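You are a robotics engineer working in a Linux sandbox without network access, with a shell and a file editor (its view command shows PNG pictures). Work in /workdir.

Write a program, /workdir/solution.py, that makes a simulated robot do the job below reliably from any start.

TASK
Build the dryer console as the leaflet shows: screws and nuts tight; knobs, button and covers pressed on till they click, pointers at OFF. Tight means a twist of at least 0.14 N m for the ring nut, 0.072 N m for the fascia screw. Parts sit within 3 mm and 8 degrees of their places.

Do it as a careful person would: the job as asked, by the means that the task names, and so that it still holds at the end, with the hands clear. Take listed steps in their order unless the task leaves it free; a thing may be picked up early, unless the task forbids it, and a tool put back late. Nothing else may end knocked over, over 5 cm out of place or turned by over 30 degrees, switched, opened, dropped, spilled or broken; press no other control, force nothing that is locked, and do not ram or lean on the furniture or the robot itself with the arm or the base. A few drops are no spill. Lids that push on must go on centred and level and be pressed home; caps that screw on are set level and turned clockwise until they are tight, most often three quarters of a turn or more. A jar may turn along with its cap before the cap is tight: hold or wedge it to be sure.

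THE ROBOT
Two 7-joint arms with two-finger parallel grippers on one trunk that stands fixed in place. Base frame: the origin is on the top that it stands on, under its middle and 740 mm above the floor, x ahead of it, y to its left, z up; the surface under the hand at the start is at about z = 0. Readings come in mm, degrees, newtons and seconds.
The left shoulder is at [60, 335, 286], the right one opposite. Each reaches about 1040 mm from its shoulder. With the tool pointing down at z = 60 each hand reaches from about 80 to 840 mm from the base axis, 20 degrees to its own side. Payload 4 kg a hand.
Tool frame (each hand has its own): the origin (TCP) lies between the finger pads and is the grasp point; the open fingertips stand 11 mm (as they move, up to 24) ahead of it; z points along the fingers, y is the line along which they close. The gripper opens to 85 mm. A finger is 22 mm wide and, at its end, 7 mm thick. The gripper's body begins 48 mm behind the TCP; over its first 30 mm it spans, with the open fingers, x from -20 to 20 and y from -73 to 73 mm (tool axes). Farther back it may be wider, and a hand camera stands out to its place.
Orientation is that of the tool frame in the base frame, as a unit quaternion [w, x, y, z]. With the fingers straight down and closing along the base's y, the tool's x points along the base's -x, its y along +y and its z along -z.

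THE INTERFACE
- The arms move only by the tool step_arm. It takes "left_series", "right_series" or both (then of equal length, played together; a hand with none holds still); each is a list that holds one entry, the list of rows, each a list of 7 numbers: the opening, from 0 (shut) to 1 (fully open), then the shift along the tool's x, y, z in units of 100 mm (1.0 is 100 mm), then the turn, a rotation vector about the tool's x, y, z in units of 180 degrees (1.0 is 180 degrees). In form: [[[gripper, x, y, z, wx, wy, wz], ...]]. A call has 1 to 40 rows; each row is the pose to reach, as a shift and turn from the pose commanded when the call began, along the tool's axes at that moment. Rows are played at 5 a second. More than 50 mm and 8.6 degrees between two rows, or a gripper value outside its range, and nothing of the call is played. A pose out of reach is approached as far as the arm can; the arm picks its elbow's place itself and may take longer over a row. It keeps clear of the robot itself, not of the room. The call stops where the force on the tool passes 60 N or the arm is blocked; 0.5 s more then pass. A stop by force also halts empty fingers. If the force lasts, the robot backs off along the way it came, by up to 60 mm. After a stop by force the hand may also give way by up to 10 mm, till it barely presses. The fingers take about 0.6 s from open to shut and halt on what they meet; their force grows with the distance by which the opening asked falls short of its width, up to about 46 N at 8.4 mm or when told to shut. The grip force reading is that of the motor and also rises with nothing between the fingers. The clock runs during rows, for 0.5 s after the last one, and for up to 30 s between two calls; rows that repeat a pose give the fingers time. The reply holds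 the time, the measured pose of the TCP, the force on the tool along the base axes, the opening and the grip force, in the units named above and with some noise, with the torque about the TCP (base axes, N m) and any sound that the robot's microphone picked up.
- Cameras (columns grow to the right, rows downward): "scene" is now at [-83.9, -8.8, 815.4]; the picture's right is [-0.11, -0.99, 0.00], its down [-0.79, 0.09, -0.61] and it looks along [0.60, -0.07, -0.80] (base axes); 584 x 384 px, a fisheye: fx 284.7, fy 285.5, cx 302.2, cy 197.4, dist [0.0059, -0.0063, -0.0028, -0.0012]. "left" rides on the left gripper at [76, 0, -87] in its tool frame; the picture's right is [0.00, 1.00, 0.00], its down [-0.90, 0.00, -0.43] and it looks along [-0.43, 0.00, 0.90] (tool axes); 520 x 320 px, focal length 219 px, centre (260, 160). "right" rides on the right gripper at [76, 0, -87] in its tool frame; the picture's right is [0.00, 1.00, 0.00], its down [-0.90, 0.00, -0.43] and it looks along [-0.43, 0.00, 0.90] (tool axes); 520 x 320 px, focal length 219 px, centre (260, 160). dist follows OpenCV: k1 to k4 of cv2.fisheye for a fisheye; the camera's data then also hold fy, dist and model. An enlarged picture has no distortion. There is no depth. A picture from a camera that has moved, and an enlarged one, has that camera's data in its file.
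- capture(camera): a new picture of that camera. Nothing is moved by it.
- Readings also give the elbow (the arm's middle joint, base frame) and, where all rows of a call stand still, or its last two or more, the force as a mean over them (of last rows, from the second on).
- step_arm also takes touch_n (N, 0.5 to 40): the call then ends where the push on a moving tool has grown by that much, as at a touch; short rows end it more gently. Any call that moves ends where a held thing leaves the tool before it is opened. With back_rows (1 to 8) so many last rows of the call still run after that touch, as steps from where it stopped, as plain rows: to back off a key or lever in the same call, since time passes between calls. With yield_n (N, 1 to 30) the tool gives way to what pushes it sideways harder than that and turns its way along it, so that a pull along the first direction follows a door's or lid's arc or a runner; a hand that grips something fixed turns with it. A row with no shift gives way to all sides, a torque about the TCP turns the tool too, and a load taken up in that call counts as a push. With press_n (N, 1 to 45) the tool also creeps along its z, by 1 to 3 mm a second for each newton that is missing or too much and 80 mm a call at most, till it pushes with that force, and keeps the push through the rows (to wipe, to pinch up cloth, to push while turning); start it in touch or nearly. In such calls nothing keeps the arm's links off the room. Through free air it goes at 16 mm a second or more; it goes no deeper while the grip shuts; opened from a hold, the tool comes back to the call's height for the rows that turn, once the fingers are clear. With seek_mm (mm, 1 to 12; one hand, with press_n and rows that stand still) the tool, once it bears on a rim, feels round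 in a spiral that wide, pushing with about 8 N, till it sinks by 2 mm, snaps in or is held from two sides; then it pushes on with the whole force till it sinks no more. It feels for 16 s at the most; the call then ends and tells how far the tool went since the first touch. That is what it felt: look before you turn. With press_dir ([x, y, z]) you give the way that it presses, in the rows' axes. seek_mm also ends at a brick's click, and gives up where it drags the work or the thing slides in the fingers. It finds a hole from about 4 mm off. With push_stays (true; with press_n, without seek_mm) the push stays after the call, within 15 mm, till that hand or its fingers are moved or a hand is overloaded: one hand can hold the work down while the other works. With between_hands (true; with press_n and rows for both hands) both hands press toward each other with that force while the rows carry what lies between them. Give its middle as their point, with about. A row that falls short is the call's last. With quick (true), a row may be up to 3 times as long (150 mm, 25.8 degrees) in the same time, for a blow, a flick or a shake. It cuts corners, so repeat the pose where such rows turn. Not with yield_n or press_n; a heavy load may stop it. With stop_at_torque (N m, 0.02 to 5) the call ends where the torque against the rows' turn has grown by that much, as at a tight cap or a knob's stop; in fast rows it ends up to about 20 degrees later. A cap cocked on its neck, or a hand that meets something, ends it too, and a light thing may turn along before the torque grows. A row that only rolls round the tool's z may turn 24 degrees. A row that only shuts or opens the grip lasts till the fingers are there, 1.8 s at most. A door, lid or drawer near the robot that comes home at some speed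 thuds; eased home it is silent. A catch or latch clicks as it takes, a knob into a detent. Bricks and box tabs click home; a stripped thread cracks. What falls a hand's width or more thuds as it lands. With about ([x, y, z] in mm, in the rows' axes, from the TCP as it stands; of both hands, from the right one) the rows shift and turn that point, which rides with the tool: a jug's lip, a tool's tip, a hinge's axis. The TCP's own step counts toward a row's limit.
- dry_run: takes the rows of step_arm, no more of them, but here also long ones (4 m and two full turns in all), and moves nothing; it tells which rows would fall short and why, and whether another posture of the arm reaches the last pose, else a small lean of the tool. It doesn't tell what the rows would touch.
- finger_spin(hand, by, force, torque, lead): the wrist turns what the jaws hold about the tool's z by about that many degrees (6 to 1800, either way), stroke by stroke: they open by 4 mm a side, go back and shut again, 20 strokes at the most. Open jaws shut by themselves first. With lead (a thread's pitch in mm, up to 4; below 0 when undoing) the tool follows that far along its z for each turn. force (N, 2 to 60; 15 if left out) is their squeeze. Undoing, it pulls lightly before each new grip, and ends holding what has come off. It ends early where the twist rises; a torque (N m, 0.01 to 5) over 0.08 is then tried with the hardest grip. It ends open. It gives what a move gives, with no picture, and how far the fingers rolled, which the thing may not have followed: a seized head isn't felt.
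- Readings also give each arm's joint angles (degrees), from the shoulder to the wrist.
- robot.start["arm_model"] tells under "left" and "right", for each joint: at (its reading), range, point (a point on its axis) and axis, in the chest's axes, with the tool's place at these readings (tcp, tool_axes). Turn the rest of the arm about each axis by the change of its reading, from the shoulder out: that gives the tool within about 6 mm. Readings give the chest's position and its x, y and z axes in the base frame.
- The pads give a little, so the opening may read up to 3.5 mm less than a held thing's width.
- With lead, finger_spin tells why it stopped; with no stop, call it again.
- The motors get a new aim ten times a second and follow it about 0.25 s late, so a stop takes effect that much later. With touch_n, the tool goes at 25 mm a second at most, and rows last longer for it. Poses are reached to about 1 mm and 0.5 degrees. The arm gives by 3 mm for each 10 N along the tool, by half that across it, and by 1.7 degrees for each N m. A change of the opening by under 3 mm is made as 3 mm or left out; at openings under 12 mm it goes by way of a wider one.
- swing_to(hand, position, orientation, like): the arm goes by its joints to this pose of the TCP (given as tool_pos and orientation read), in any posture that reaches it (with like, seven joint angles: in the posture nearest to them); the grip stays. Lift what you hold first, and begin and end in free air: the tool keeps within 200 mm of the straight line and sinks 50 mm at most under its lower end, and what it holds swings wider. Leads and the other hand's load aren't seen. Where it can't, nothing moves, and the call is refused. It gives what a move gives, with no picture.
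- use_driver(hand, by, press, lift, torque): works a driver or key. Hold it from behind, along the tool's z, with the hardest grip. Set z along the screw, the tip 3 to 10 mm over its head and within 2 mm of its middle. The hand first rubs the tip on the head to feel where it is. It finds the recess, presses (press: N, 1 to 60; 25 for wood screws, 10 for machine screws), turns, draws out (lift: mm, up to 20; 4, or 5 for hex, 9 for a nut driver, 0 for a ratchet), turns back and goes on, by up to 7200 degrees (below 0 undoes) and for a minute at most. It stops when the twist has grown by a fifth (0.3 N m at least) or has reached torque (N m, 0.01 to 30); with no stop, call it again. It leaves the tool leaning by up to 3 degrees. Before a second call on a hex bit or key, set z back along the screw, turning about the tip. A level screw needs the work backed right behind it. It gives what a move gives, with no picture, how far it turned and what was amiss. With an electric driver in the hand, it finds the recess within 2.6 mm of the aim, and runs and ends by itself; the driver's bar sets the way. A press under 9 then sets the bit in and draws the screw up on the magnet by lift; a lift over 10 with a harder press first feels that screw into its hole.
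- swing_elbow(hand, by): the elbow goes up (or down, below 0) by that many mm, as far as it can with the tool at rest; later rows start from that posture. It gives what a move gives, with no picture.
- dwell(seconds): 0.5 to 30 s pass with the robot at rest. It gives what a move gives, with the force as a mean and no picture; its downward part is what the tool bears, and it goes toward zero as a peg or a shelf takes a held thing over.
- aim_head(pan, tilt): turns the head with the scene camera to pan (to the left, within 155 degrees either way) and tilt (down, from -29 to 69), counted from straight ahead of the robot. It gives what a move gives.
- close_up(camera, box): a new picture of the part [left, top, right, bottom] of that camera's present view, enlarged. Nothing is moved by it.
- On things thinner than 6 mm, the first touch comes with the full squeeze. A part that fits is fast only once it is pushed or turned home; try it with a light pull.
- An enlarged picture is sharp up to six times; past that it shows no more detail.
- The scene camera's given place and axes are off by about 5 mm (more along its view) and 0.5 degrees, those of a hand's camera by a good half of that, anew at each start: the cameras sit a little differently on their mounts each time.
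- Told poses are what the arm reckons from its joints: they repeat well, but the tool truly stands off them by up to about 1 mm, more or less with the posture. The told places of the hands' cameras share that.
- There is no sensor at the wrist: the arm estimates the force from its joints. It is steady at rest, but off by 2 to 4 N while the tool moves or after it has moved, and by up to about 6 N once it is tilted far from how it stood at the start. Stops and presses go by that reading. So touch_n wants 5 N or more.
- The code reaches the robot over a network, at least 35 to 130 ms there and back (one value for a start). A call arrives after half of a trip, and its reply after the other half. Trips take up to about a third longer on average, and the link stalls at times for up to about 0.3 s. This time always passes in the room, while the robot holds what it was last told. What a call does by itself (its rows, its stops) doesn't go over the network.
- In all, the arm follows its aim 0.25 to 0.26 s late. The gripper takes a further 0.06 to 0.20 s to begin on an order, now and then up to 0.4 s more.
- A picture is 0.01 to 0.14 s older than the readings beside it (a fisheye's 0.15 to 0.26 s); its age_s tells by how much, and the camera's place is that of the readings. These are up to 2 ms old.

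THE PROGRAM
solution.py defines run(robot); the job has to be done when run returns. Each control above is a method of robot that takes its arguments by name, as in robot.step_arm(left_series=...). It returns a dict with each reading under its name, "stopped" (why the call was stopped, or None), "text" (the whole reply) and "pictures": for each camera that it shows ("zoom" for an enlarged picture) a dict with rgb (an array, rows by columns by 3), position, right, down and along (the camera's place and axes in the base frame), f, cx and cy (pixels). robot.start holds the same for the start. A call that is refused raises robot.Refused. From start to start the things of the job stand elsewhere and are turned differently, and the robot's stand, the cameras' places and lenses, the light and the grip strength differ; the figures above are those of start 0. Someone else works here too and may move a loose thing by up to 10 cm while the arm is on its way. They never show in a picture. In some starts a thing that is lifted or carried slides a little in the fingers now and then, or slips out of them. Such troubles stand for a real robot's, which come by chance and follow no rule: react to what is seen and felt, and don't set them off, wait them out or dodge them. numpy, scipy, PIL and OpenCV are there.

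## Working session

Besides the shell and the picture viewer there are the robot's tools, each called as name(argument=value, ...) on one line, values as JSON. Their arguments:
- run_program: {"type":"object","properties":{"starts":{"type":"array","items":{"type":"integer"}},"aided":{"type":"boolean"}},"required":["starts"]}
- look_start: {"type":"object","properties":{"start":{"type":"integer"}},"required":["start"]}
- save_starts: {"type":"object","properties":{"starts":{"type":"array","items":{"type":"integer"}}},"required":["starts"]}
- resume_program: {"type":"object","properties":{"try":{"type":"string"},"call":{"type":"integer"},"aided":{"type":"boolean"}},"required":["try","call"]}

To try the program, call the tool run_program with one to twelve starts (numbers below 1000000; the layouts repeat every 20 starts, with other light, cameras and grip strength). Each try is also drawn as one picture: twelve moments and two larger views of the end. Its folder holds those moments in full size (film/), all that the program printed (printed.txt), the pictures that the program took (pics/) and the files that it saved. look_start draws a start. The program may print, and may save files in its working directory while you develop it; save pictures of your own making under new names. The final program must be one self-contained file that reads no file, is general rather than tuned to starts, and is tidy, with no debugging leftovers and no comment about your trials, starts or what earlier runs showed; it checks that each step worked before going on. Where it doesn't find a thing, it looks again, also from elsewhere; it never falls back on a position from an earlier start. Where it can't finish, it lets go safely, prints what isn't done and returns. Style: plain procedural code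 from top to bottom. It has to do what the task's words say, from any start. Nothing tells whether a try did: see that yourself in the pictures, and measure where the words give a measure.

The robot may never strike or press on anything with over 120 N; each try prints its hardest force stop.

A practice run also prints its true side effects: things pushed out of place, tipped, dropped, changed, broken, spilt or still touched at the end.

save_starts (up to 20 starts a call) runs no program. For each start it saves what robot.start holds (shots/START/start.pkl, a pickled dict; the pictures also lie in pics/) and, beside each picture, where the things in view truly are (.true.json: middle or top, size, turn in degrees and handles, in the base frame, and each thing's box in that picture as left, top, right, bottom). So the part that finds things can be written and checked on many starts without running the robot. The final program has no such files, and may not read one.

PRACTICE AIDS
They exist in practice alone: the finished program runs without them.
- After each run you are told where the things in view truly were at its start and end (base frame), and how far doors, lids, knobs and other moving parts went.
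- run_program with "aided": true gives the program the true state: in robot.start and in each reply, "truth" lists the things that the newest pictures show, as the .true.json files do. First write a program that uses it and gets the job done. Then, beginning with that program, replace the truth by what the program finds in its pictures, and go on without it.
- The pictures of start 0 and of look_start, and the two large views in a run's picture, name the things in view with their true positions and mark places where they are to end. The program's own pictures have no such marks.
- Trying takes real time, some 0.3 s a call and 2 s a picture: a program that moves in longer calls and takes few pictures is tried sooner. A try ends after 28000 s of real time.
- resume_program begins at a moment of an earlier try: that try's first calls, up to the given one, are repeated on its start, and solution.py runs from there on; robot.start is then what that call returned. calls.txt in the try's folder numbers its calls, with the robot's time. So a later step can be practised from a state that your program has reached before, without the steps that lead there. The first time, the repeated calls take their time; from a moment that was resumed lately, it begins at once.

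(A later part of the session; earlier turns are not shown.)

```bash
cd /workdir; cat src/a_geom.py src/b_shapes.py src/c_motion.py
```

```text
"""Builds the dryer console as its leaflet shows.

Lengths are in mm, angles in degrees, forces in N. A pose is a 4 x 4 matrix. Every part has its origin
in the middle of its foot; its x runs along the console toward the start button, its y toward OFF.
"""
from collections import Counter
from functools import cache
from itertools import islice, product

import cv2
import numpy as np
from scipy.optimize import least_squares
from scipy.spatial import cKDTree
from scipy.spatial.transform import Rotation

HANDS = ("left", "right")
SIDE = {"left": 1, "right": -1}
SHOULDER = {"left": np.array([60., 335., 286.]), "right": np.array([60., -335., 286.])}
UPPER_ARM, FOREARM, WRIST_TO_TCP = 420.8, 314.4, 309.5
DOWN = np.diag([-1., 1., -1., 1.])

READINGS = {}   # the newest readings of the robot
GRIP = {}       # the opening last asked of each hand
MOUNT = {}      # each hand camera's pose in its tool frame: as told, and as measured
PLACE = {}      # where the housing, the trays and the leaflet were last seen
LOOSE = []      # the loose parts that have been seen: name, pose and match of each
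LOST = []       # places where a part went missing and that haven't been searched since
FAILED = []     # name and pose of the part at each attempt that failed
FITTED = []     # name and seat of each part that has been fitted
WANTED = {}     # how many parts of each name are still to be fitted
RANDOM = np.random.default_rng(0)


class Mishap(Exception):
    """An attempt went wrong; another may do better."""


class Trouble(Exception):
    """A step can't be done."""


# ---------------------------------------------------------------- poses

def shift(x=0., y=0., z=0.):
    pose = np.eye(4)
    pose[:3, 3] = x, y, z
    return pose


def turn(x=0., y=0., z=0.):
    pose = np.eye(4)
    pose[:3, :3] = Rotation.from_rotvec([x, y, z], degrees=True).as_matrix()
    return pose


def inverse(pose):
    return np.linalg.inv(pose)


def carry(pose, points):
    return np.asarray(points, float) @ pose[:3, :3].T + pose[:3, 3]


def as_vector(pose):
    return np.r_[pose[:3, 3], Rotation.from_matrix(pose[:3, :3]).as_rotvec(degrees=True)]


def as_pose(vector):
    return shift(*vector[:3]) @ turn(*vector[3:])


def wrap(angle, period=360.):
    return (angle + period / 2) % period - period / 2


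def bearing(vector):
    return np.degrees(np.arctan2(vector[1], vector[0]))


def yaw_of(pose):
    return bearing(pose[:3, 0])


def tilt_of(pose):
    return np.degrees(np.arccos(np.clip(pose[2, 2], -1, 1)))


def angle_between(a, b):
    return np.linalg.norm(as_vector(inverse(a) @ b)[3:])


def upright(point, yaw):
    return shift(*point) @ turn(z=yaw)


def apart(a, b):
    return np.linalg.norm(a[:2, 3] - b[:2, 3])


def raised(pose, by):
    return shift(z=by) @ pose


# ---------------------------------------------------------------- shapes
# An edge is a row of points with their directions. Blocks and drums hide what lies behind them.

def line(a, b, step=2.5, margin=1.2):
    a, b = np.array(a, float), np.array(b, float)
    length = np.linalg.norm(b - a)
    along = np.linspace(margin, length - margin, max(2, int(length / step)))
    return np.c_[a + np.outer(along, b - a) / length, np.tile((b - a) / length, (len(along), 1))]


def frame(hx, hy, z, x=0., y=0., step=2.5, margin=1.2):
    corners = [(x - hx, y - hy, z), (x + hx, y - hy, z), (x + hx, y + hy, z), (x - hx, y + hy, z)]
    return np.vstack([line(corners[i - 1], corners[i], step, margin) for i in range(4)])


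def ring(r, z, x=0., y=0., step=2.):
    a = np.linspace(0, 2 * np.pi, max(12, int(2 * np.pi * r / step)), endpoint=False)
    return np.c_[x + r * np.cos(a), y + r * np.sin(a), z + 0 * a, -np.sin(a), np.cos(a), 0 * a]


def cage(hx, hy, z0, z1):
    posts = [line((x, y, z0), (x, y, z1), 4.) for x in (-hx, hx) for y in (-hy, hy)]
    return np.vstack([frame(hx, hy, z0, step=4.), frame(hx, hy, z1)] + posts)


def make_shape(edges, blocks=(), drums=(), face=0., period=360., size=20., colour=None, dabs=(), tilt=.3):
    """face: height of the edges that it is searched by; period: the turn after which they look the same;
    dabs: points that have its colour; tilt: how far it may lean where it lies."""
    cell = float(np.clip(size / 19, 1., 4.))
    play = [max(cell, 1.5), max(cell, 1.5), 1.5 + tilt / 2, tilt, tilt, np.degrees(cell / size) if period else .01]
    return dict(edges=np.vstack(edges), blocks=list(blocks), drums=list(drums), face=face, period=period, rest=np.eye(4),
                size=size, colour=colour, dabs=np.array(dabs, float).reshape(-1, 3), cell=cell, play=play)


def solid(blocks):
    return dict(blocks=blocks, drums=[], rest=np.eye(4))


def dabs_round(r, z):
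    return ring(r, z, step=9.)[:, :3]


def tip_length(width):
    """How far the fingertips stand ahead of the TCP at this opening."""
    return np.sqrt(57.15 ** 2 - (width / 2 - 5.9) ** 2) - 32.75


def gripper_blocks(width):
    half, tip = width / 2, tip_length(width)
    blocks = [(-38, 38, -42, 42, -160, -62), (-20, 20, -74, 74, -80, -46)]
    for x, inner, outer, back, front in ((11.8, half - .3, half + 7.3, tip - 40, tip),
                                         (11.8, half + 5, half + 17, tip - 45, tip - 8),
                                         (16, half, half + 28, tip - 70, tip - 35),
                                         (20.5, min(half, 6 + half / 2), half + 24, -62, tip - 48)):
        blocks += [(-x, x, inner, outer, back, front), (-x, x, -outer, -inner, back, front)]
    return blocks


@cache
def hand_points(width):
    """Points on the outside of the fingers, the gripper, its camera and the wrist, in the tool frame."""
    half, tip = width / 2, tip_length(width)
    cuts = [(6.5, 0, 7, 0), (9.6, 0, 7, 1.5), (11, 0, 7, 5), (11, 0, 7, 14), (11, 0, 7, 26), (7.5, 7, 11.5, 6),
            (7.5, 7, 14, 13), (7.5, 7, 14, 26), (14, 0, 32, 43)]
    points = [frame(hx, (outer - inner) / 2, tip - back, 0, side * (half + (inner + outer) / 2), 2.3, 0.)
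              for hx, inner, outer, back in cuts for side in (-1, 1)]
    boxes = [(18, 64 + half / 4, -65, 0), (17, 20, -85, 85), (27, 45, -140, 65)] + [(12, 22, z, -40) for z in (-85, -100, -122)]
    points += [frame(*box, step=10., margin=0.) for box in boxes] + [ring(44, z, step=20.) for z in range(-100, -350, -60)]
    return np.vstack(points)[:, :3]


def finger_shape(width):
    """The outline that the two fingertips show to the hand's camera, in the tool frame."""
    tip, edges = tip_length(width), []
    for side in (-1, 1):
        inner, outer = side * width / 2, side * (width / 2 + 6.5)
        edges += [line((10.27, inner, tip - 2.4), (10.27, outer, tip - 2.4), .3),
                  line((11, outer, tip - 4), (11, outer, tip - 14), .8),
                  line((6, inner, tip), (-6, inner, tip), 1.), line((-11, inner, tip - 4), (-11, inner, tip - 31), 1.5)]
        a = np.radians(np.linspace(100, 170, 6))
        edges.append(np.c_[5 * np.cos(a) - 6, inner + 0 * a, tip - 5 + 5 * np.sin(a), -np.sin(a), 0 * a, np.cos(a)])
    return make_shape(edges)


SEAT_X = {"timer switch": -155.2, "heat switch": -82., "signal switch": -8.8,
          "buzzer": 48.2, "time display": 108.1, "start switch": 168.1}
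ROTARY = ("timer switch", "heat switch", "signal switch")
TAB_Y = dict.fromkeys(ROTARY, 20.5) | {"time display": 17.5}
KEYED = (*TAB_Y, "housing", "fascia", "control knob")
SCREW_X = 212.
TRAYS = {"left": "knob tray", "right": "switch tray"}
WORK_AREA = np.array([(150., -850.), (850., 480.)])
TRAY_Z, FLOOR_Z, RIM_Z, FASCIA_Z, REST_Z = 4., 5., 33., 38., 16.
SEAT_Z = dict.fromkeys(SEAT_X, FLOOR_Z) | {"fascia": RIM_Z, "fascia screw": 27.5, "ring nut": FASCIA_Z, "start button": 40.5,
                                           "control knob": 40., "end cover": 26.}

# The leaflet's steps: each part with its seat on the housing.
SWITCH_X, ENDS_X = [SEAT_X[name] for name in ROTARY], [-SCREW_X, SCREW_X]
STEPS = [(name, shift(x, 0, SEAT_Z[name])) for name, places in (
    *((name, [x]) for name, x in SEAT_X.items()), ("fascia", [0]), ("fascia screw", ENDS_X), ("ring nut", SWITCH_X),
    ("start button", [SEAT_X["start switch"]]), ("control knob", SWITCH_X), ("end cover", ENDS_X)) for x in places]

SCREW_HEAD = 12.2                                   # from a screw's tip to the middle of its head
LYING_SCREW = shift(z=4.65) @ turn(y=-76) @ shift(z=-SCREW_HEAD)    # its head over the origin, its tip toward x
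BOARD = shift(z=5) @ turn(x=60)                     # the leaflet's board, from the left end of its foot


def housing_shape():
    edges = [frame(229.8, 35.7, RIM_Z, step=4.), frame(198.2, 26.3, RIM_Z, step=4.)]
    edges += [line((-230, y, 3.8), (230, y, 3.8), 8.) for y in (-47.8, 47.8)]
    edges += [ring(2.78, RIM_Z, x, step=1.) for x in (-SCREW_X, SCREW_X)]
    edges += [ring(r, 13.4, SEAT_X["buzzer"], step=3.) for r in (11.34, 14.6)]
    pockets = [(name, 17.25, 17.25) for name in ROTARY] + [("time display", 22.3, 14.25), ("start switch", 11.3, 11.3)]
    for name, hx, hy in pockets:
        edges += [frame(hx + wall, hy + wall, z, SEAT_X[name], step=3., margin=2.) for wall, z in ((0, 13.2), (3.3, 13.4))]
    edges += [frame(13.15, 13.15, 3.9, SEAT_X[name], step=3.) for name in ROTARY]
    walls = [(-230, 230, 26.2, 35.8, 0, RIM_Z), (-230, 230, -35.8, -26.2, 0, RIM_Z),
             (198.1, 230, -35.8, 35.8, 0, RIM_Z), (-230, -198.1, -35.8, 35.8, 0, RIM_Z), (-230, 230, -48, 48, 0, 3.8)]
    return make_shape(edges, walls, face=RIM_Z, period=180., size=235., colour="dark",
                      dabs=[(x, y, RIM_Z) for x in range(-220, 221, 20) for y in (-31, 31)])


def fascia_shape():
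    edges = [frame(222, 29, 5, step=4.), frame(18, 10, 5, SEAT_X["time display"]), ring(5, 5, SEAT_X["start switch"], step=1.5)]
    edges += [ring(6.7, 5, SEAT_X[name], step=1.5) for name in ROTARY] + [ring(3, 5, x, step=1.) for x in (-SCREW_X, SCREW_X)]
    edges += [ring(1.15, 5, SEAT_X["buzzer"] + x, y) for x, y in [(0, 0), *ring(6, 0, step=4.)[::2, :2]]]
    return make_shape(edges, [(-222, 222, -29, 29, 0, 5)], face=5., period=180., size=225., colour="cream",
                      dabs=[(x, y, 5) for x in range(-210, 211, 20) for y in (-15, 15)])


def switch_shape(colour):
    edges = [cage(16.7, 16.7, .25, 27.9), ring(5.9, 42), ring(2.2, 56), frame(6.2, 3, 16.2, y=19.8)]
    return make_shape(edges, [(-16.9, 16.9, -16.9, 16.9, 0, 28), (-6.3, 6.3, 16, 23, 4, 16.3)],
                      [(0, 0, 6, 28, 42), (0, 0, 3, 43, 55.3)], 27.9, 90., 26., colour, dabs_round(13, 28))


def cover_shape():
    edges = [frame(17.65, 39.65, 22), ring(8, 12), ring(4.8, 12)] + [line((x, -36, 12), (x, 36, 12), 5.) for x in (-17.65, 17.65)]
    edges += [line((-17.65, y, 0), (17.65, y, 0), 4.) for y in (-39.65, 39.65)]
    edges += [line((x, y, 0), (x, y, 22), 4.) for x in (-17.65, 17.65) for y in (-39.65, 39.65)]
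    blocks = [(-17.8, 17.8, -39.8, 39.8, 12, 22), (-17.8, 17.8, 36.7, 39.8, 0, 22), (-17.8, 17.8, -39.8, -36.7, 0, 22)]
    return make_shape(edges, blocks, [], 22., 180., 45., "dark", [(x, y, 22) for x in (-10, 10) for y in range(-30, 31, 15)], 4.)


def tray_shape(hx, hy, tools, z=12.):
    edges = [frame(hx - d, hy - d, z, step=6., margin=14.) for d in (0., 2.6)]
    rims = [(-hx, hx, y - 2, y + 2, 0, z) for y in (2 - hy, hy - 2)] + [(x - 2, x + 2, -hy, hy, 0, z) for x in (2 - hx, hx - 2)]
    return make_shape(edges, rims + tools, [], z, 180., 190.) | dict(extent=(hx, hy))


SHAPES = {
    "housing": housing_shape(),
    "fascia": fascia_shape(),
    "timer switch": switch_shape("white"),
    "heat switch": switch_shape("blue"),
    "signal switch": switch_shape("green"),
    "buzzer": make_shape([ring(10.95, .2), ring(10.95, 25), ring(2, 26)], [], [(0, 0, 11, 0, 25)],
                         25., 0., 12., "orange", dabs_round(7, 26)),
    "time display": make_shape([cage(21.8, 13.7, .25, 27.8), frame(16.05, 7.05, 33.1, step=1.5)],
                               [(-21.9, 21.9, -13.9, 13.9, 0, 27.9), (-17.4, 17.4, -9.2, 9.2, 28, 33), (-6.3, 6.3, 13, 20, 4, 16.3)],
                               [], 30.5, 180., 27., "dark", [(x, y, 28) for x in (-20, -10, 0, 10, 20) for y in (-11.5, 11.5)]),
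    "start switch": make_shape([cage(10.8, 10.8, .25, 27.8), ring(3.6, 43)], [(-10.9, 10.9, -10.9, 10.9, 0, 27.9)],
                               [(0, 0, 4, 28, 42.5)], 27.8, 90., 16., "red", dabs_round(8, 28)),
    "end cover": cover_shape(),
    "ring nut": make_shape([ring(r, z) for r in (10.6, 6.8) for z in (0, 8.1)], [], [(0, 0, 10.6, 0, 8.1)],
                           8., 0., 12., "grey", dabs_round(8.7, 8)),
    "control knob": make_shape([ring(12.7, 0), ring(17.8, 0), ring(17.8, 7.9), ring(15.7, 23.7), ring(13.9, 25.9)], [],
                               [(0, 0, 17.8, 0, 7.9), (0, 0, 15.6, 7.9, 23.7), (0, 0, 13.9, 23.7, 25.9)],
                               24., 0., 19., "dark", dabs_round(10, 26)),
    "start button": make_shape([ring(4.6, 0), ring(10.9, 0), ring(10.9, 11.3), ring(9.4, 12.9)], [],
                               [(0, 0, 10.9, 0, 11.3), (0, 0, 9.4, 11.3, 12.9)], 12., 0., 12., "green", dabs_round(6, 13)),
    "fascia screw": make_shape([ring(r, z, step=1.) for r, z in ((1.6, 0), (4.45, 10.7), (4.45, 13.7), (3.5, 14.8))], [],
                               [(0, 0, 2.4, 1.3, 10.7), (0, 0, 4.45, 10.7, 13.7), (0, 0, 3.5, 13.7, 14.8)], 14., 0., 10.),
    "post": make_shape([ring(7.75, 0), ring(7.75, 13.5), ring(2.6, 13.5, step=1.)], [], [(0, 0, 7.75, 0, 13.5)], 13.5, 0., 9.),
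    "knob tray": tray_shape(94, 164.5, [(43, 75, -125, -18, 0, 34), (55, 62, -18, 80, 0, 18)]),
    "switch tray": tray_shape(89, 164, []),
    "leaflet": make_shape([frame(210, 148.5, 0, -210, 148.5, 5.)], [(-420, 0, 0, 297, -170, 0)], size=400.) | dict(rest=BOARD),
}

TABLE = solid([(-2000, 2000, -2000, 2000, -50, -5)]) | dict(size=2000.)

# How each part is handled. width: between the pads; tips: the height at which the fingertips grasp it; yaws: of the
# hand on it; asides: how far off the pads' middle it may be held; mouth and stop: its heights over its seat where it
# meets the seat's mouth and where it comes to a stop.
ALL_ROUND, ASIDES, LEANS = range(0, 360, 15), (0, 3, -3, 7, -7), (0, 12, -12, 24, -24, 36, -36)
HANDLING = {name: dict(zip(("width", "tips", "yaws", "asides", "mouth", "stop"), row), base=np.eye(4)) for name, *row in (
    *((name, 33.9, 15., (90, 270), ASIDES, 8.5, 0.) for name in ROTARY),
    ("buzzer", 21.8, 13., ALL_ROUND, ASIDES, 8.5, 0.),
    ("time display", 43.9, 15., (90, 270), ASIDES, 8.5, 0.),
    ("start switch", 21.8, 16., (0, 90, 180, 270), ASIDES, 8.5, 0.),
    ("fascia", 58., .7, (0, 180), ASIDES, 15., 0.),
    ("fascia screw", 8.7, 7., ALL_ROUND, ASIDES, 10.5, 5.5),
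    ("ring nut", 21.2, 1., ALL_ROUND, ASIDES, 9., 4.5),
    ("start button", 21.6, 4., ALL_ROUND, ASIDES, 7.5, 3.),
    ("control knob", 31.9, 12., ALL_ROUND, ASIDES, 21., 3.),
    ("end cover", 36., 13., (90, 270), (0, 14, -14, 24, -24), 7., 3.4))}

# A screw on its side is taken across its head, and stood in a hole by laying the hand over. Where that can't be done,
# it is taken in any manner that is free and laid on the fascia first.
BY_ITS_HEAD = HANDLING["fascia screw"] | dict(tips=.7, yaws=(0, 180), base=inverse(LYING_SCREW))
BY_ITS_SHANK = BY_ITS_HEAD | dict(width=4.8, asides=(0,), base=inverse(LYING_SCREW) @ shift(x=13))
ANYHOW = BY_ITS_HEAD | dict(width=14.5, yaws=ALL_ROUND, base=inverse(LYING_SCREW) @ shift(x=4))
SCREW_ON_ITS_SIDE = [BY_ITS_HEAD | dict(lean=lean, asides=asides, goals=["seat"])
                     for lean, asides in ((-8, (4.5, 6.5)), (-3, (6, 8.5)), (-14, (2.5,)))] \
    + [how | dict(lean=lean, goals=["fascia"]) for lean in LEANS[:5] for how in (BY_ITS_HEAD, BY_ITS_SHANK, ANYHOW)]

# Any other part that has toppled is taken with the hand leaning by the first angle, turned up by the second and set on
# a tray, where it rocks onto its foot. The girths, along its y and its x, leave room for a tab on either side.
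RIGHTINGS = ((-35, 90), (-25, 85), (-12, 75), (0, 65), (55, 90), (35, 70), (0, 0))
GIRTHS = dict.fromkeys(ROTARY, (46., 46.)) | {"time display": (40., 44.), "end cover": (79., 36.), "control knob": (35.6, 35.6)}


# ---------------------------------------------------------------- moving the arms

def note(reply):
    READINGS.update({key: value for key, value in reply.items() if key.startswith(HANDS)})
    if "left the tool" in (reply.get("stopped") or ""):
        raise Mishap("it slipped from the fingers")
    return reply


def tool(hand):
    w, x, y, z = READINGS[hand + "_orientation"]
    pose = shift(*READINGS[hand + "_tool_pos"])
    pose[:3, :3] = Rotation.from_quat([x, y, z, w]).as_matrix()
    return pose


def opening(hand):
    return READINGS[hand + "_grip_width"]


def azimuth(hand, point):
    return bearing(np.asarray(point)[:2] - SHOULDER[hand][:2])


def hand_pose(point, yaw, lean=(0., 0.)):
    """Fingers down; at yaw 180 the camera is on the far side. lean is a level rotation vector."""
    return shift(*point) @ turn(*lean) @ turn(z=yaw) @ DOWN


def hand_terms(hand, pose):
    """Point, yaw and lean of a pose, the yaw counted so that no move passes the wrist's end stop."""
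    axis = np.cross([0, 0, -1.], pose[:3, 2])
    lean = axis[:2] / max(np.linalg.norm(axis), 1e-9) * tilt_of(pose @ DOWN)
    yaw = yaw_of(turn(*-lean) @ pose @ DOWN)
    ahead = azimuth(hand, carry(pose, [0, 0, -WRIST_TO_TCP]))
    return np.r_[pose[:3, 3], ahead + (yaw - ahead) % 360, lean]


def awkwardness(hand, pose):
    """How far the wrist is rolled from the middle of its range."""
    return abs(wrap(hand_terms(hand, pose)[3] - azimuth(hand, pose[:3, 3]) - 180))


def at_ease(hand, point):
    """Fingers down at a point, with the wrist in the middle of its range."""
    return hand_pose(point, 180 + azimuth(hand, point))


def lies_over(pose):
    return tilt_of(pose @ DOWN) > 30


def arm_pose(hand, joints):
    a, b, c, d, e, f, g = joints * SIDE[hand] ** np.arange(1, 8)
    return shift(*SHOULDER[hand]) @ turn(z=-a) @ turn(y=b) @ shift(z=UPPER_ARM) @ turn(z=c) @ turn(y=d) \
        @ shift(z=FOREARM) @ turn(z=e) @ turn(y=f) @ shift(z=WRIST_TO_TCP) @ turn(z=g + 180)


def joints_for(hand, pose):
    """The joint angles that reach a pose with the elbow up; a hand that lies over may have its wrist bent back."""
    span = carry(pose, [0, 0, -WRIST_TO_TCP]) - SHOULDER[hand]
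    bend = np.arccos(np.clip((span @ span - UPPER_ARM ** 2 - FOREARM ** 2) / (2 * UPPER_ARM * FOREARM), -1, 1))
    pitch = np.arctan2(np.hypot(*span[:2]), span[2]) - np.arctan2(FOREARM * np.sin(bend), UPPER_ARM + FOREARM * np.cos(bend))
    wrist = inverse(turn(z=bearing(span)) @ turn(y=np.degrees(pitch + bend))) @ pose @ turn(z=180)
    wrist = Rotation.from_matrix(wrist[:3, :3]).as_euler("ZYZ", degrees=True) * [SIDE[hand], 1, SIDE[hand]]
    if lies_over(pose):
        wrist = min(wrist, wrap(wrist * [1, -1, 1] + [180, 0, 180]), key=lambda angles: abs(angles).max())
    return np.r_[-SIDE[hand] * bearing(span), np.degrees(pitch), 0, np.degrees(bend), wrist]


def slack(hand, pose):
    """How many degrees the joint that is nearest to its end has left at a pose; below 0 the pose is out of reach."""
    joints = joints_for(hand, pose)
    return min(joints[3] - 22, *([170, 100, 170, 140, 170, 113, 170 if lies_over(pose) else 360] - abs(joints)))


def play(robot, hand, poses, grips=None, **options):
    """Plays poses that are given in the tool's present frame."""
    grips = grips or [GRIP[hand]] * len(poses)
    GRIP[hand] = grips[-1]
    rows = [[grip / 85] + (as_vector(pose) / [100, 100, 100, 180, 180, 180]).tolist() for grip, pose in zip(grips, poses)]
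    return note(robot.step_arm(**{hand + "_series": [rows]}, **options))


def path_through(hand, poses, step=45.):
    """Straight lines from the first pose through the others, as hand terms at most step mm and 8 degrees apart."""
    here, path = hand_terms(hand, poses[0]), []
    roll, wrist = here[3] - azimuth(hand, here) - 180, -SIDE[hand] * READINGS[hand + "_joint angles"][6]
    if abs(roll) > 130 and roll * wrist < 0:
        here[3] -= 360 * np.sign(roll)
    for pose in poses[1:]:
        way = hand_terms(hand, pose) - here
        if abs(wrap(way[3])) < 35:
            way[3] = wrap(way[3])
        count = int(max(np.linalg.norm(way[:3]) / step, (abs(way[3]) + np.linalg.norm(way[4:])) / 8)) + 1
        path += [here + way * (i + 1) / count for i in range(count)]
        here = here + way
    return path


def move(robot, hand, *goals, grip=None, step=45., rest=0, **options):
    """Goes through the goals in straight lines."""
    if grip is not None:
        GRIP[hand] = float(np.clip(grip, 0, 85))
    path = path_through(hand, [tool(hand), *goals], step)
    path += path[-1:] * rest
    while True:
        count, back = 1, inverse(tool(hand))
        while count < min(40, len(path)) and abs(path[count][3] - path[0][3]) < 140:
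            count += 1
        reply = play(robot, hand, [back @ hand_pose(t[:3], t[3], t[4:]) for t in path[:count]], **options)
        path = path[count:]
        if not path or reply["stopped"] or "out of reach" in reply["text"]:
            return reply


def set_grip(robot, hand, width, rows=1):
    GRIP[hand] = float(np.clip(width, 0, 85))
    play(robot, hand, [np.eye(4)] * rows)
    return opening(hand)


def swing(robot, hand, goal):
    """Brings the arm by its joints to a pose with the elbow up, in stages that keep the TCP near the straight line."""
    first, last, origin = np.array(READINGS[hand + "_joint angles"]), joints_for(hand, goal), tool(hand)[:3, 3]
    count, bearers = int(abs(last - first).max() / 45) + 1, np.eye(7)[:, [0, 1, 3]]
    for share in np.arange(1, count + 1) / count:
        joints, point = first + share * (last - first), origin + share * (goal[:3, 3] - origin)
        joints += bearers @ least_squares(lambda by: arm_pose(hand, joints + bearers @ by)[:3, 3] - point, np.zeros(3)).x
        x, y, z, w = Rotation.from_matrix(arm_pose(hand, joints)[:3, :3]).as_quat().tolist()
        try:
            note(robot.swing_to(hand=hand, position=point.tolist(), orientation=[w, x, y, z], like=joints.tolist()))
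        except robot.Refused:
            raise Mishap(f"the {hand} arm can't swing round there") from None
```

```bash
cd /workdir; cat src/d_vision.py
```

```text
# ---------------------------------------------------------------- pictures

def camera_pose(picture):
    u, _, v = np.linalg.svd(np.c_[picture["right"], picture["down"], picture["along"]])
    pose = shift(*picture["position"])
    pose[:3, :3] = u @ v
    return pose


def make_view(picture, hand):
    """A picture with the measured pose of its camera; covers lists what stands in the way."""
    pose = camera_pose(picture) @ inverse(MOUNT[hand]["told"])
    return dict(rgb=picture["rgb"], f=picture["f"], centre=np.array([picture["cx"], picture["cy"]]), tool=pose,
                camera=pose @ MOUNT[hand]["true"], covers=[(pose, solid(gripper_blocks(opening(hand))))],
                image=cv2.GaussianBlur(np.sqrt(picture["rgb"].astype(np.float32) + 6) * 16, (0, 0), .8), fields={})


def snap(robot, hand, target, zoom):
    """A picture from a hand's camera, enlarged round a point in the room."""
    point = carry(inverse(tool(hand) @ MOUNT[hand]["true"]), target)
    size, half = MOUNT[hand]["size"], MOUNT[hand]["size"] / 2 / zoom
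    middle = np.clip(point[:2] / max(point[2], 1) * MOUNT[hand]["f"] + size / 2, half, size - half)
    reply = robot.close_up(camera=hand, box=np.r_[middle - half, middle + half].round().tolist())
    return make_view(reply["pictures"]["zoom"], hand)


def panorama(robot, hand):
    """The camera's whole view at twice its size: four enlarged quarters, each given the whole view's exposure."""
    whole = robot.capture(camera=hand)["pictures"][hand]["rgb"].astype(np.float32)
    w, h = (MOUNT[hand]["size"] / 2).astype(int).tolist()
    rgb, tiles = np.zeros((4 * h, 4 * w, 3), np.uint8), []
    for x, y in ((0, 0), (w, 0), (0, h), (w, h)):
        tiles.append(robot.close_up(camera=hand, box=[x, y, x + w, y + h])["pictures"]["zoom"])
        small, quarter = cv2.resize(tiles[-1]["rgb"], (w, h), interpolation=cv2.INTER_AREA), whole[y:y + h, x:x + w]
        unclipped = np.maximum(small, quarter).max(2) <= max(240, np.percentile(np.maximum(small, quarter), 30))
        gain = np.median((quarter[unclipped] + 1) / (small[unclipped] + 1.), axis=0)
        rgb[2 * y:2 * y + 2 * h, 2 * x:2 * x + 2 * w] = np.clip(tiles[-1]["rgb"] * gain, 0, 255)
    return make_view(dict(tiles[0], rgb=rgb), hand)


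def project(view, points):
    seen = carry(inverse(view["camera"]), points)
    return seen[..., :2] / np.maximum(seen[..., 2:], 1) * view["f"] + view["centre"]


def sample(image, pixels, kind=cv2.INTER_LINEAR):
    return cv2.remap(image, (pixels - .5).astype(np.float32), None, kind)


def scale_at(view, pose):
    """Pixels for each mm."""
    return view["f"] / max(carry(inverse(view["camera"]), pose[:3, 3])[2], 60)


def hidden(points, eye, shape, inset=.4):
    ray = eye - points
    ray[abs(ray) < 1e-9] = 1e-9
    result = np.zeros(len(points), bool)
    for block in shape["blocks"]:
        a, b = (np.array(block[0::2]) + inset - points) / ray, (np.array(block[1::2]) - inset - points) / ray
        result |= np.maximum(np.minimum(a, b).max(1), 0) < np.minimum(np.maximum(a, b).min(1), 1)
    for x, y, r, z0, z1 in shape["drums"]:
        span = np.sort(np.clip((np.array([z0 + inset, z1 - inset]) - points[:, 2:]) / ray[:, 2:], 0, 1))
        offset = points[:, :2] - [x, y]
        nearest = np.clip(-(offset * ray[:, :2]).sum(1) / (ray[:, :2] ** 2).sum(1), span[:, 0], span[:, 1])
        result |= (span[:, 1] > span[:, 0]) & (np.linalg.norm(offset + nearest[:, None] * ray[:, :2], axis=1) < r - inset)
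    return result


def in_sight(view, points, border=5):
    pixels = project(view, points)
    result = (pixels > border).all(1) & (pixels < np.array(view["rgb"].shape[1::-1]) - border).all(1)
    for pose, shape in view["covers"]:
        back = inverse(pose @ shape["rest"])
        result &= ~hidden(carry(back, points), carry(back, view["camera"][:3, 3]), shape, -.3)
    return result


def outline(shape, eye):
    """The edges of a shape that face an eye, with the flanks of its drums."""
    edges = [shape["edges"]]
    for x, y, r, z0, z1 in shape["drums"]:
        spread = np.arccos(min(r / np.hypot(eye[0] - x, eye[1] - y), 1.))
        for a in np.arctan2(eye[1] - y, eye[0] - x) + np.array([-spread, spread]):
            foot = np.array([x + r * np.cos(a), y + r * np.sin(a), 0])
            edges.append(line(foot + [0, 0, z0], foot + [0, 0, z1], min(2., r / 3), .6))
    edges = np.vstack(edges)
    return edges[~hidden(edges[:, :3], eye, shape)]


def visible_edges(view, shape, pose):
    """Points of the shape that the view shows, with their pixels and the edges' normals there."""
    edges = outline(shape, carry(inverse(pose @ shape["rest"]), view["camera"][:3, 3]))
    edges = np.c_[carry(shape["rest"], edges[:, :3]), edges[:, 3:] @ shape["rest"][:3, :3].T]
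    edges = edges[in_sight(view, carry(pose, edges[:, :3]))]
    pixels = project(view, carry(pose, edges[:, :3]))
    along = project(view, carry(pose, edges[:, :3] + .1 * edges[:, 3:])) - pixels
    normals = along[:, ::-1] * [-1, 1] / (np.linalg.norm(along, axis=1, keepdims=True) + 1e-12)
    new = view["is_new"](pixels, normals) if "is_new" in view else slice(None)
    return edges[new, :3], pixels[new], normals[new]


def apart_from(view, known, reach):
    """The view in which edges don't count that run within so many pixels of those of known things."""
    def marks(pixels, normals):
        return np.c_[pixels / reach, 1.5 * doubled(normals)]

    tree = cKDTree(np.vstack([marks(*visible_edges(view | dict(covers=[]), shape, pose)[1:]) for pose, shape in known]))
    return view | dict(covers=view["covers"][:1] + known, is_new=lambda *edges: tree.query(marks(*edges), distance_upper_bound=1)[0] > 1)


def doubled(normals):
    return np.stack([normals[..., 0] ** 2 - normals[..., 1] ** 2, 2 * normals[..., 0] * normals[..., 1]], -1)


def edge_field(image):
    """Thin edges, each pixel a vector of up to unit length at twice the angle of the edge's normal."""
    gx, gy = (cv2.Sobel(image, cv2.CV_32F, *order, scale=1 / 8) for order in ((1, 0), (0, 1)))
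    field = np.dstack([(gx * gx - gy * gy).sum(2), 2 * (gx * gy).sum(2)])
    power = np.linalg.norm(field, axis=2) + 1e-6
    angle = np.arctan2(field[..., 1], field[..., 0]) / 2
    grid, normal = np.dstack(np.indices(power.shape)[::-1]) + .5, np.dstack([np.cos(angle), np.sin(angle)])
    crest = (power >= sample(power, grid + normal)) & (power > sample(power, grid - normal))
    return field * (crest * np.clip((np.sqrt(power) - 1.5) / 4, 0, 1) / power)[..., None].astype(np.float32)


def spread(field, blur):
    return cv2.GaussianBlur(field, (0, 0), blur) * np.float32(2.5 * blur)


def field_of(view, blur):
    fields = view["fields"]
    if 0 not in fields:
        fields[0] = edge_field(view["image"])
    if blur not in fields:
        fields[blur] = spread(fields[0], blur)
    return fields[blur]


# ---------------------------------------------------------------- fitting shapes to pictures

def match(view, shape, pose):
    """The share of a shape's visible edges that the picture bears out, 0 to 1; those across the others must agree too."""
    _, pixels, normals = visible_edges(view, shape, pose)
    if len(pixels) < 15:
        return 0.
    blur = float(np.clip(np.round(.4 * scale_at(view, pose), 1), 1., 2.))
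    directions = doubled(normals)
    agreement = np.clip((sample(field_of(view, blur), pixels[None])[0] * directions).sum(1), 0, 1)
    alike = directions[::4] @ directions.T
    across = agreement[alike[(alike > .9).sum(1).argmax()] < .5]
    return float(min(agreement.mean(), 1.7 * across.sum() / max(len(across), 6)))


def explore(sights, pose, sigma, count=900, blurs=(1., .6, .4)):
    """The best of many poses that are drawn round the given one, sigma being their spread."""
    best, width = np.zeros(6), np.array(sigma, float)
    for blur_mm in blurs:
        trials = best + np.vstack([np.zeros(6), RANDOM.normal(size=(count, 6)) * width])
        turns = Rotation.from_rotvec(trials[:, 3:], degrees=True).as_matrix()
        score = -.002 * ((trials / sigma) ** 2).sum(1)
        for view, shape in sights:
            points, _, normals = visible_edges(view, shape, pose @ as_pose(best))
            if len(points) < 15:
                continue
            chosen = RANDOM.permutation(len(points))[:250]
            pixels = project(view, carry(pose, points[chosen] @ turns.transpose(0, 2, 1) + trials[:, None, :3]))
            blur = float(max(1., np.round(blur_mm * scale_at(view, pose @ shift(*points.mean(0))))))
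            agreement = (sample(field_of(view, blur), pixels) * doubled(normals[chosen])).sum(2)
            score += np.clip(agreement, -.3, 1).mean(1) / len(sights)
        best, width, count = trials[score.argmax()], width * .35, 900
    return pose @ as_pose(best)


def nearest_edges(view, pixels, normals, reach):
    """How far along each normal the picture has an edge, and how sure that is."""
    steps = np.arange(-np.ceil(reach) - 1, np.ceil(reach) + 1.1, .5)
    across = pixels[:, None] + steps[:, None] * normals[:, None]
    profile = sum(sample(view["image"], across + side * normals[:, None, ::-1] * [1, -1], cv2.INTER_CUBIC)
                  for side in (-1.5, 0, 1.5)) / 3
    slope = np.linalg.norm(profile[:, 2:] - profile[:, :-2], axis=2)
    before, here, after = slope[:, :-2], slope[:, 1:-1], slope[:, 2:]
    peaks = here * ((here >= after) & (here > before))
    index = np.arange(len(pixels)), (np.sqrt(peaks) * np.exp(-(steps[2:-2] / reach) ** 2)).argmax(1)
    bend = np.minimum(before[index] - 2 * here[index] + after[index], -1e-6)
    return steps[2:-2][index[1]] + np.clip(.25 * (before - after)[index] / bend, -.5, .5), np.clip((peaks[index] - 2) / 6, 0, 1)


def refine(sights, pose, prior, sigma, reaches=(1.2, .8, .5, .5), noise=.3):
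    """Least squares on the edges of (view, shape) pairs, with a pull toward the prior pose."""
    nudges = [as_pose(.01 * row) for row in np.eye(6)]
    for reach in reaches:
        slopes, errors, weights, limits = [np.zeros((0, 6))], [[]], [[]], [[]]
        for view, shape in sights:
            points, pixels, normals = visible_edges(view, shape, pose)
            if len(points) < 8:
                continue
            scale = scale_at(view, pose @ shift(*points.mean(0)))
            reach_px = max(reach * scale, 1.5)
            offsets, sure = nearest_edges(view, pixels, normals, reach_px)
            moved = [((project(view, carry(pose @ nudge, points)) - pixels) * normals).sum(1) for nudge in nudges]
            slopes.append(np.transpose(moved) / .01 / scale)
            errors.append(offsets / scale)
            weights.append(sure / noise ** 2)
            limits.append(np.full(len(points), .35 * reach_px / scale))
        slopes, errors, weights, limits = map(np.concatenate, (slopes, errors, weights, limits))
        pull, drift, change = np.array(sigma, float) ** -2, as_vector(inverse(prior) @ pose), np.zeros(6)
        for _ in range(6):
            trust = weights / (1 + ((errors - slopes @ change) / limits) ** 2)
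            change = np.linalg.solve(slopes.T @ (slopes * trust[:, None]) + np.diag(pull), slopes.T @ (trust * errors) - pull * drift)
        pose = pose @ as_pose(change)
    return pose


def fit(view, shape, prior, sigma, axes=None):
    """The pose of a shape that stands near the prior one, and how well it matches; sigma is along and about the axes."""
    axes = prior if axes is None else axes
    offset = inverse(axes) @ prior
    sights = [(view, shape | dict(rest=offset @ shape["rest"]))]
    blurs = (1., .6, .4) if max(sigma[:3]) < 3.5 else (2.5, 1.5, 1., .6, .4)
    pose = refine(sights, explore(sights, axes, sigma, 300 * len(blurs), blurs), axes, sigma)
    return pose @ offset, match(*sights[0], pose)


def match_of(result):
    return result[1]


def finger_sight(robot, hand, width, zoom):
    """A picture of the fingertips, and their outline in the frame of the camera as it is told."""
    width = set_grip(robot, hand, width, 2) if abs(width - opening(hand)) > 1 else opening(hand)
    view = snap(robot, hand, carry(tool(hand), [0, 0, tip_length(width) - 8]), zoom)
    view.update(camera=np.eye(4), covers=[])
    edges, back = finger_shape(width)["edges"], inverse(MOUNT[hand]["told"])
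    return view, make_shape([np.c_[carry(back, edges[:, :3]), edges[:, 3:] @ back[:3, :3].T]])


def fit_fingers(sights):
    """The error in a camera's mounting, and how well the fingers' outline then matches."""
    results = []
    for depth in (-7, 0, 7):
        error = explore(sights, shift(z=depth), [2.5, 2.5, 3.5, .01, .01, .01], 6000, (.5, .3, .2))
        error = refine(sights, error, np.eye(4), [2, 2, 4, .3, .3, .3], (.6, .5, .3, .2, .2), .1)
        results.append((error, min(match(view, shape, error) for view, shape in sights)))
    return max(results, key=match_of)


def mount_as_told(robot, hand):
    picture = robot.start["pictures"][hand]
    told = inverse(tool(hand)) @ camera_pose(picture)
    told[:3, :3] = (turn(y=-25.5) @ turn(z=90))[:3, :3]
    MOUNT[hand] = dict(told=told, true=told, f=picture["f"], size=np.array(picture["rgb"].shape[1::-1], float))


def calibrate(robot, hand):
    """Measures how the camera sits on its hand, from the outline of the hand's own fingers."""
    for attempt in range(4):
        error, quality = fit_fingers([finger_sight(robot, hand, 85, 2.6), finger_sight(robot, hand, 30, 5.)])
        if quality > .55:
            MOUNT[hand]["true"] = MOUNT[hand]["told"] @ inverse(error)
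            return
        move(robot, hand, shift(x=40) @ tool(hand) @ turn(z=20))
    raise Trouble(f"the {hand} camera doesn't show its fingers")
```

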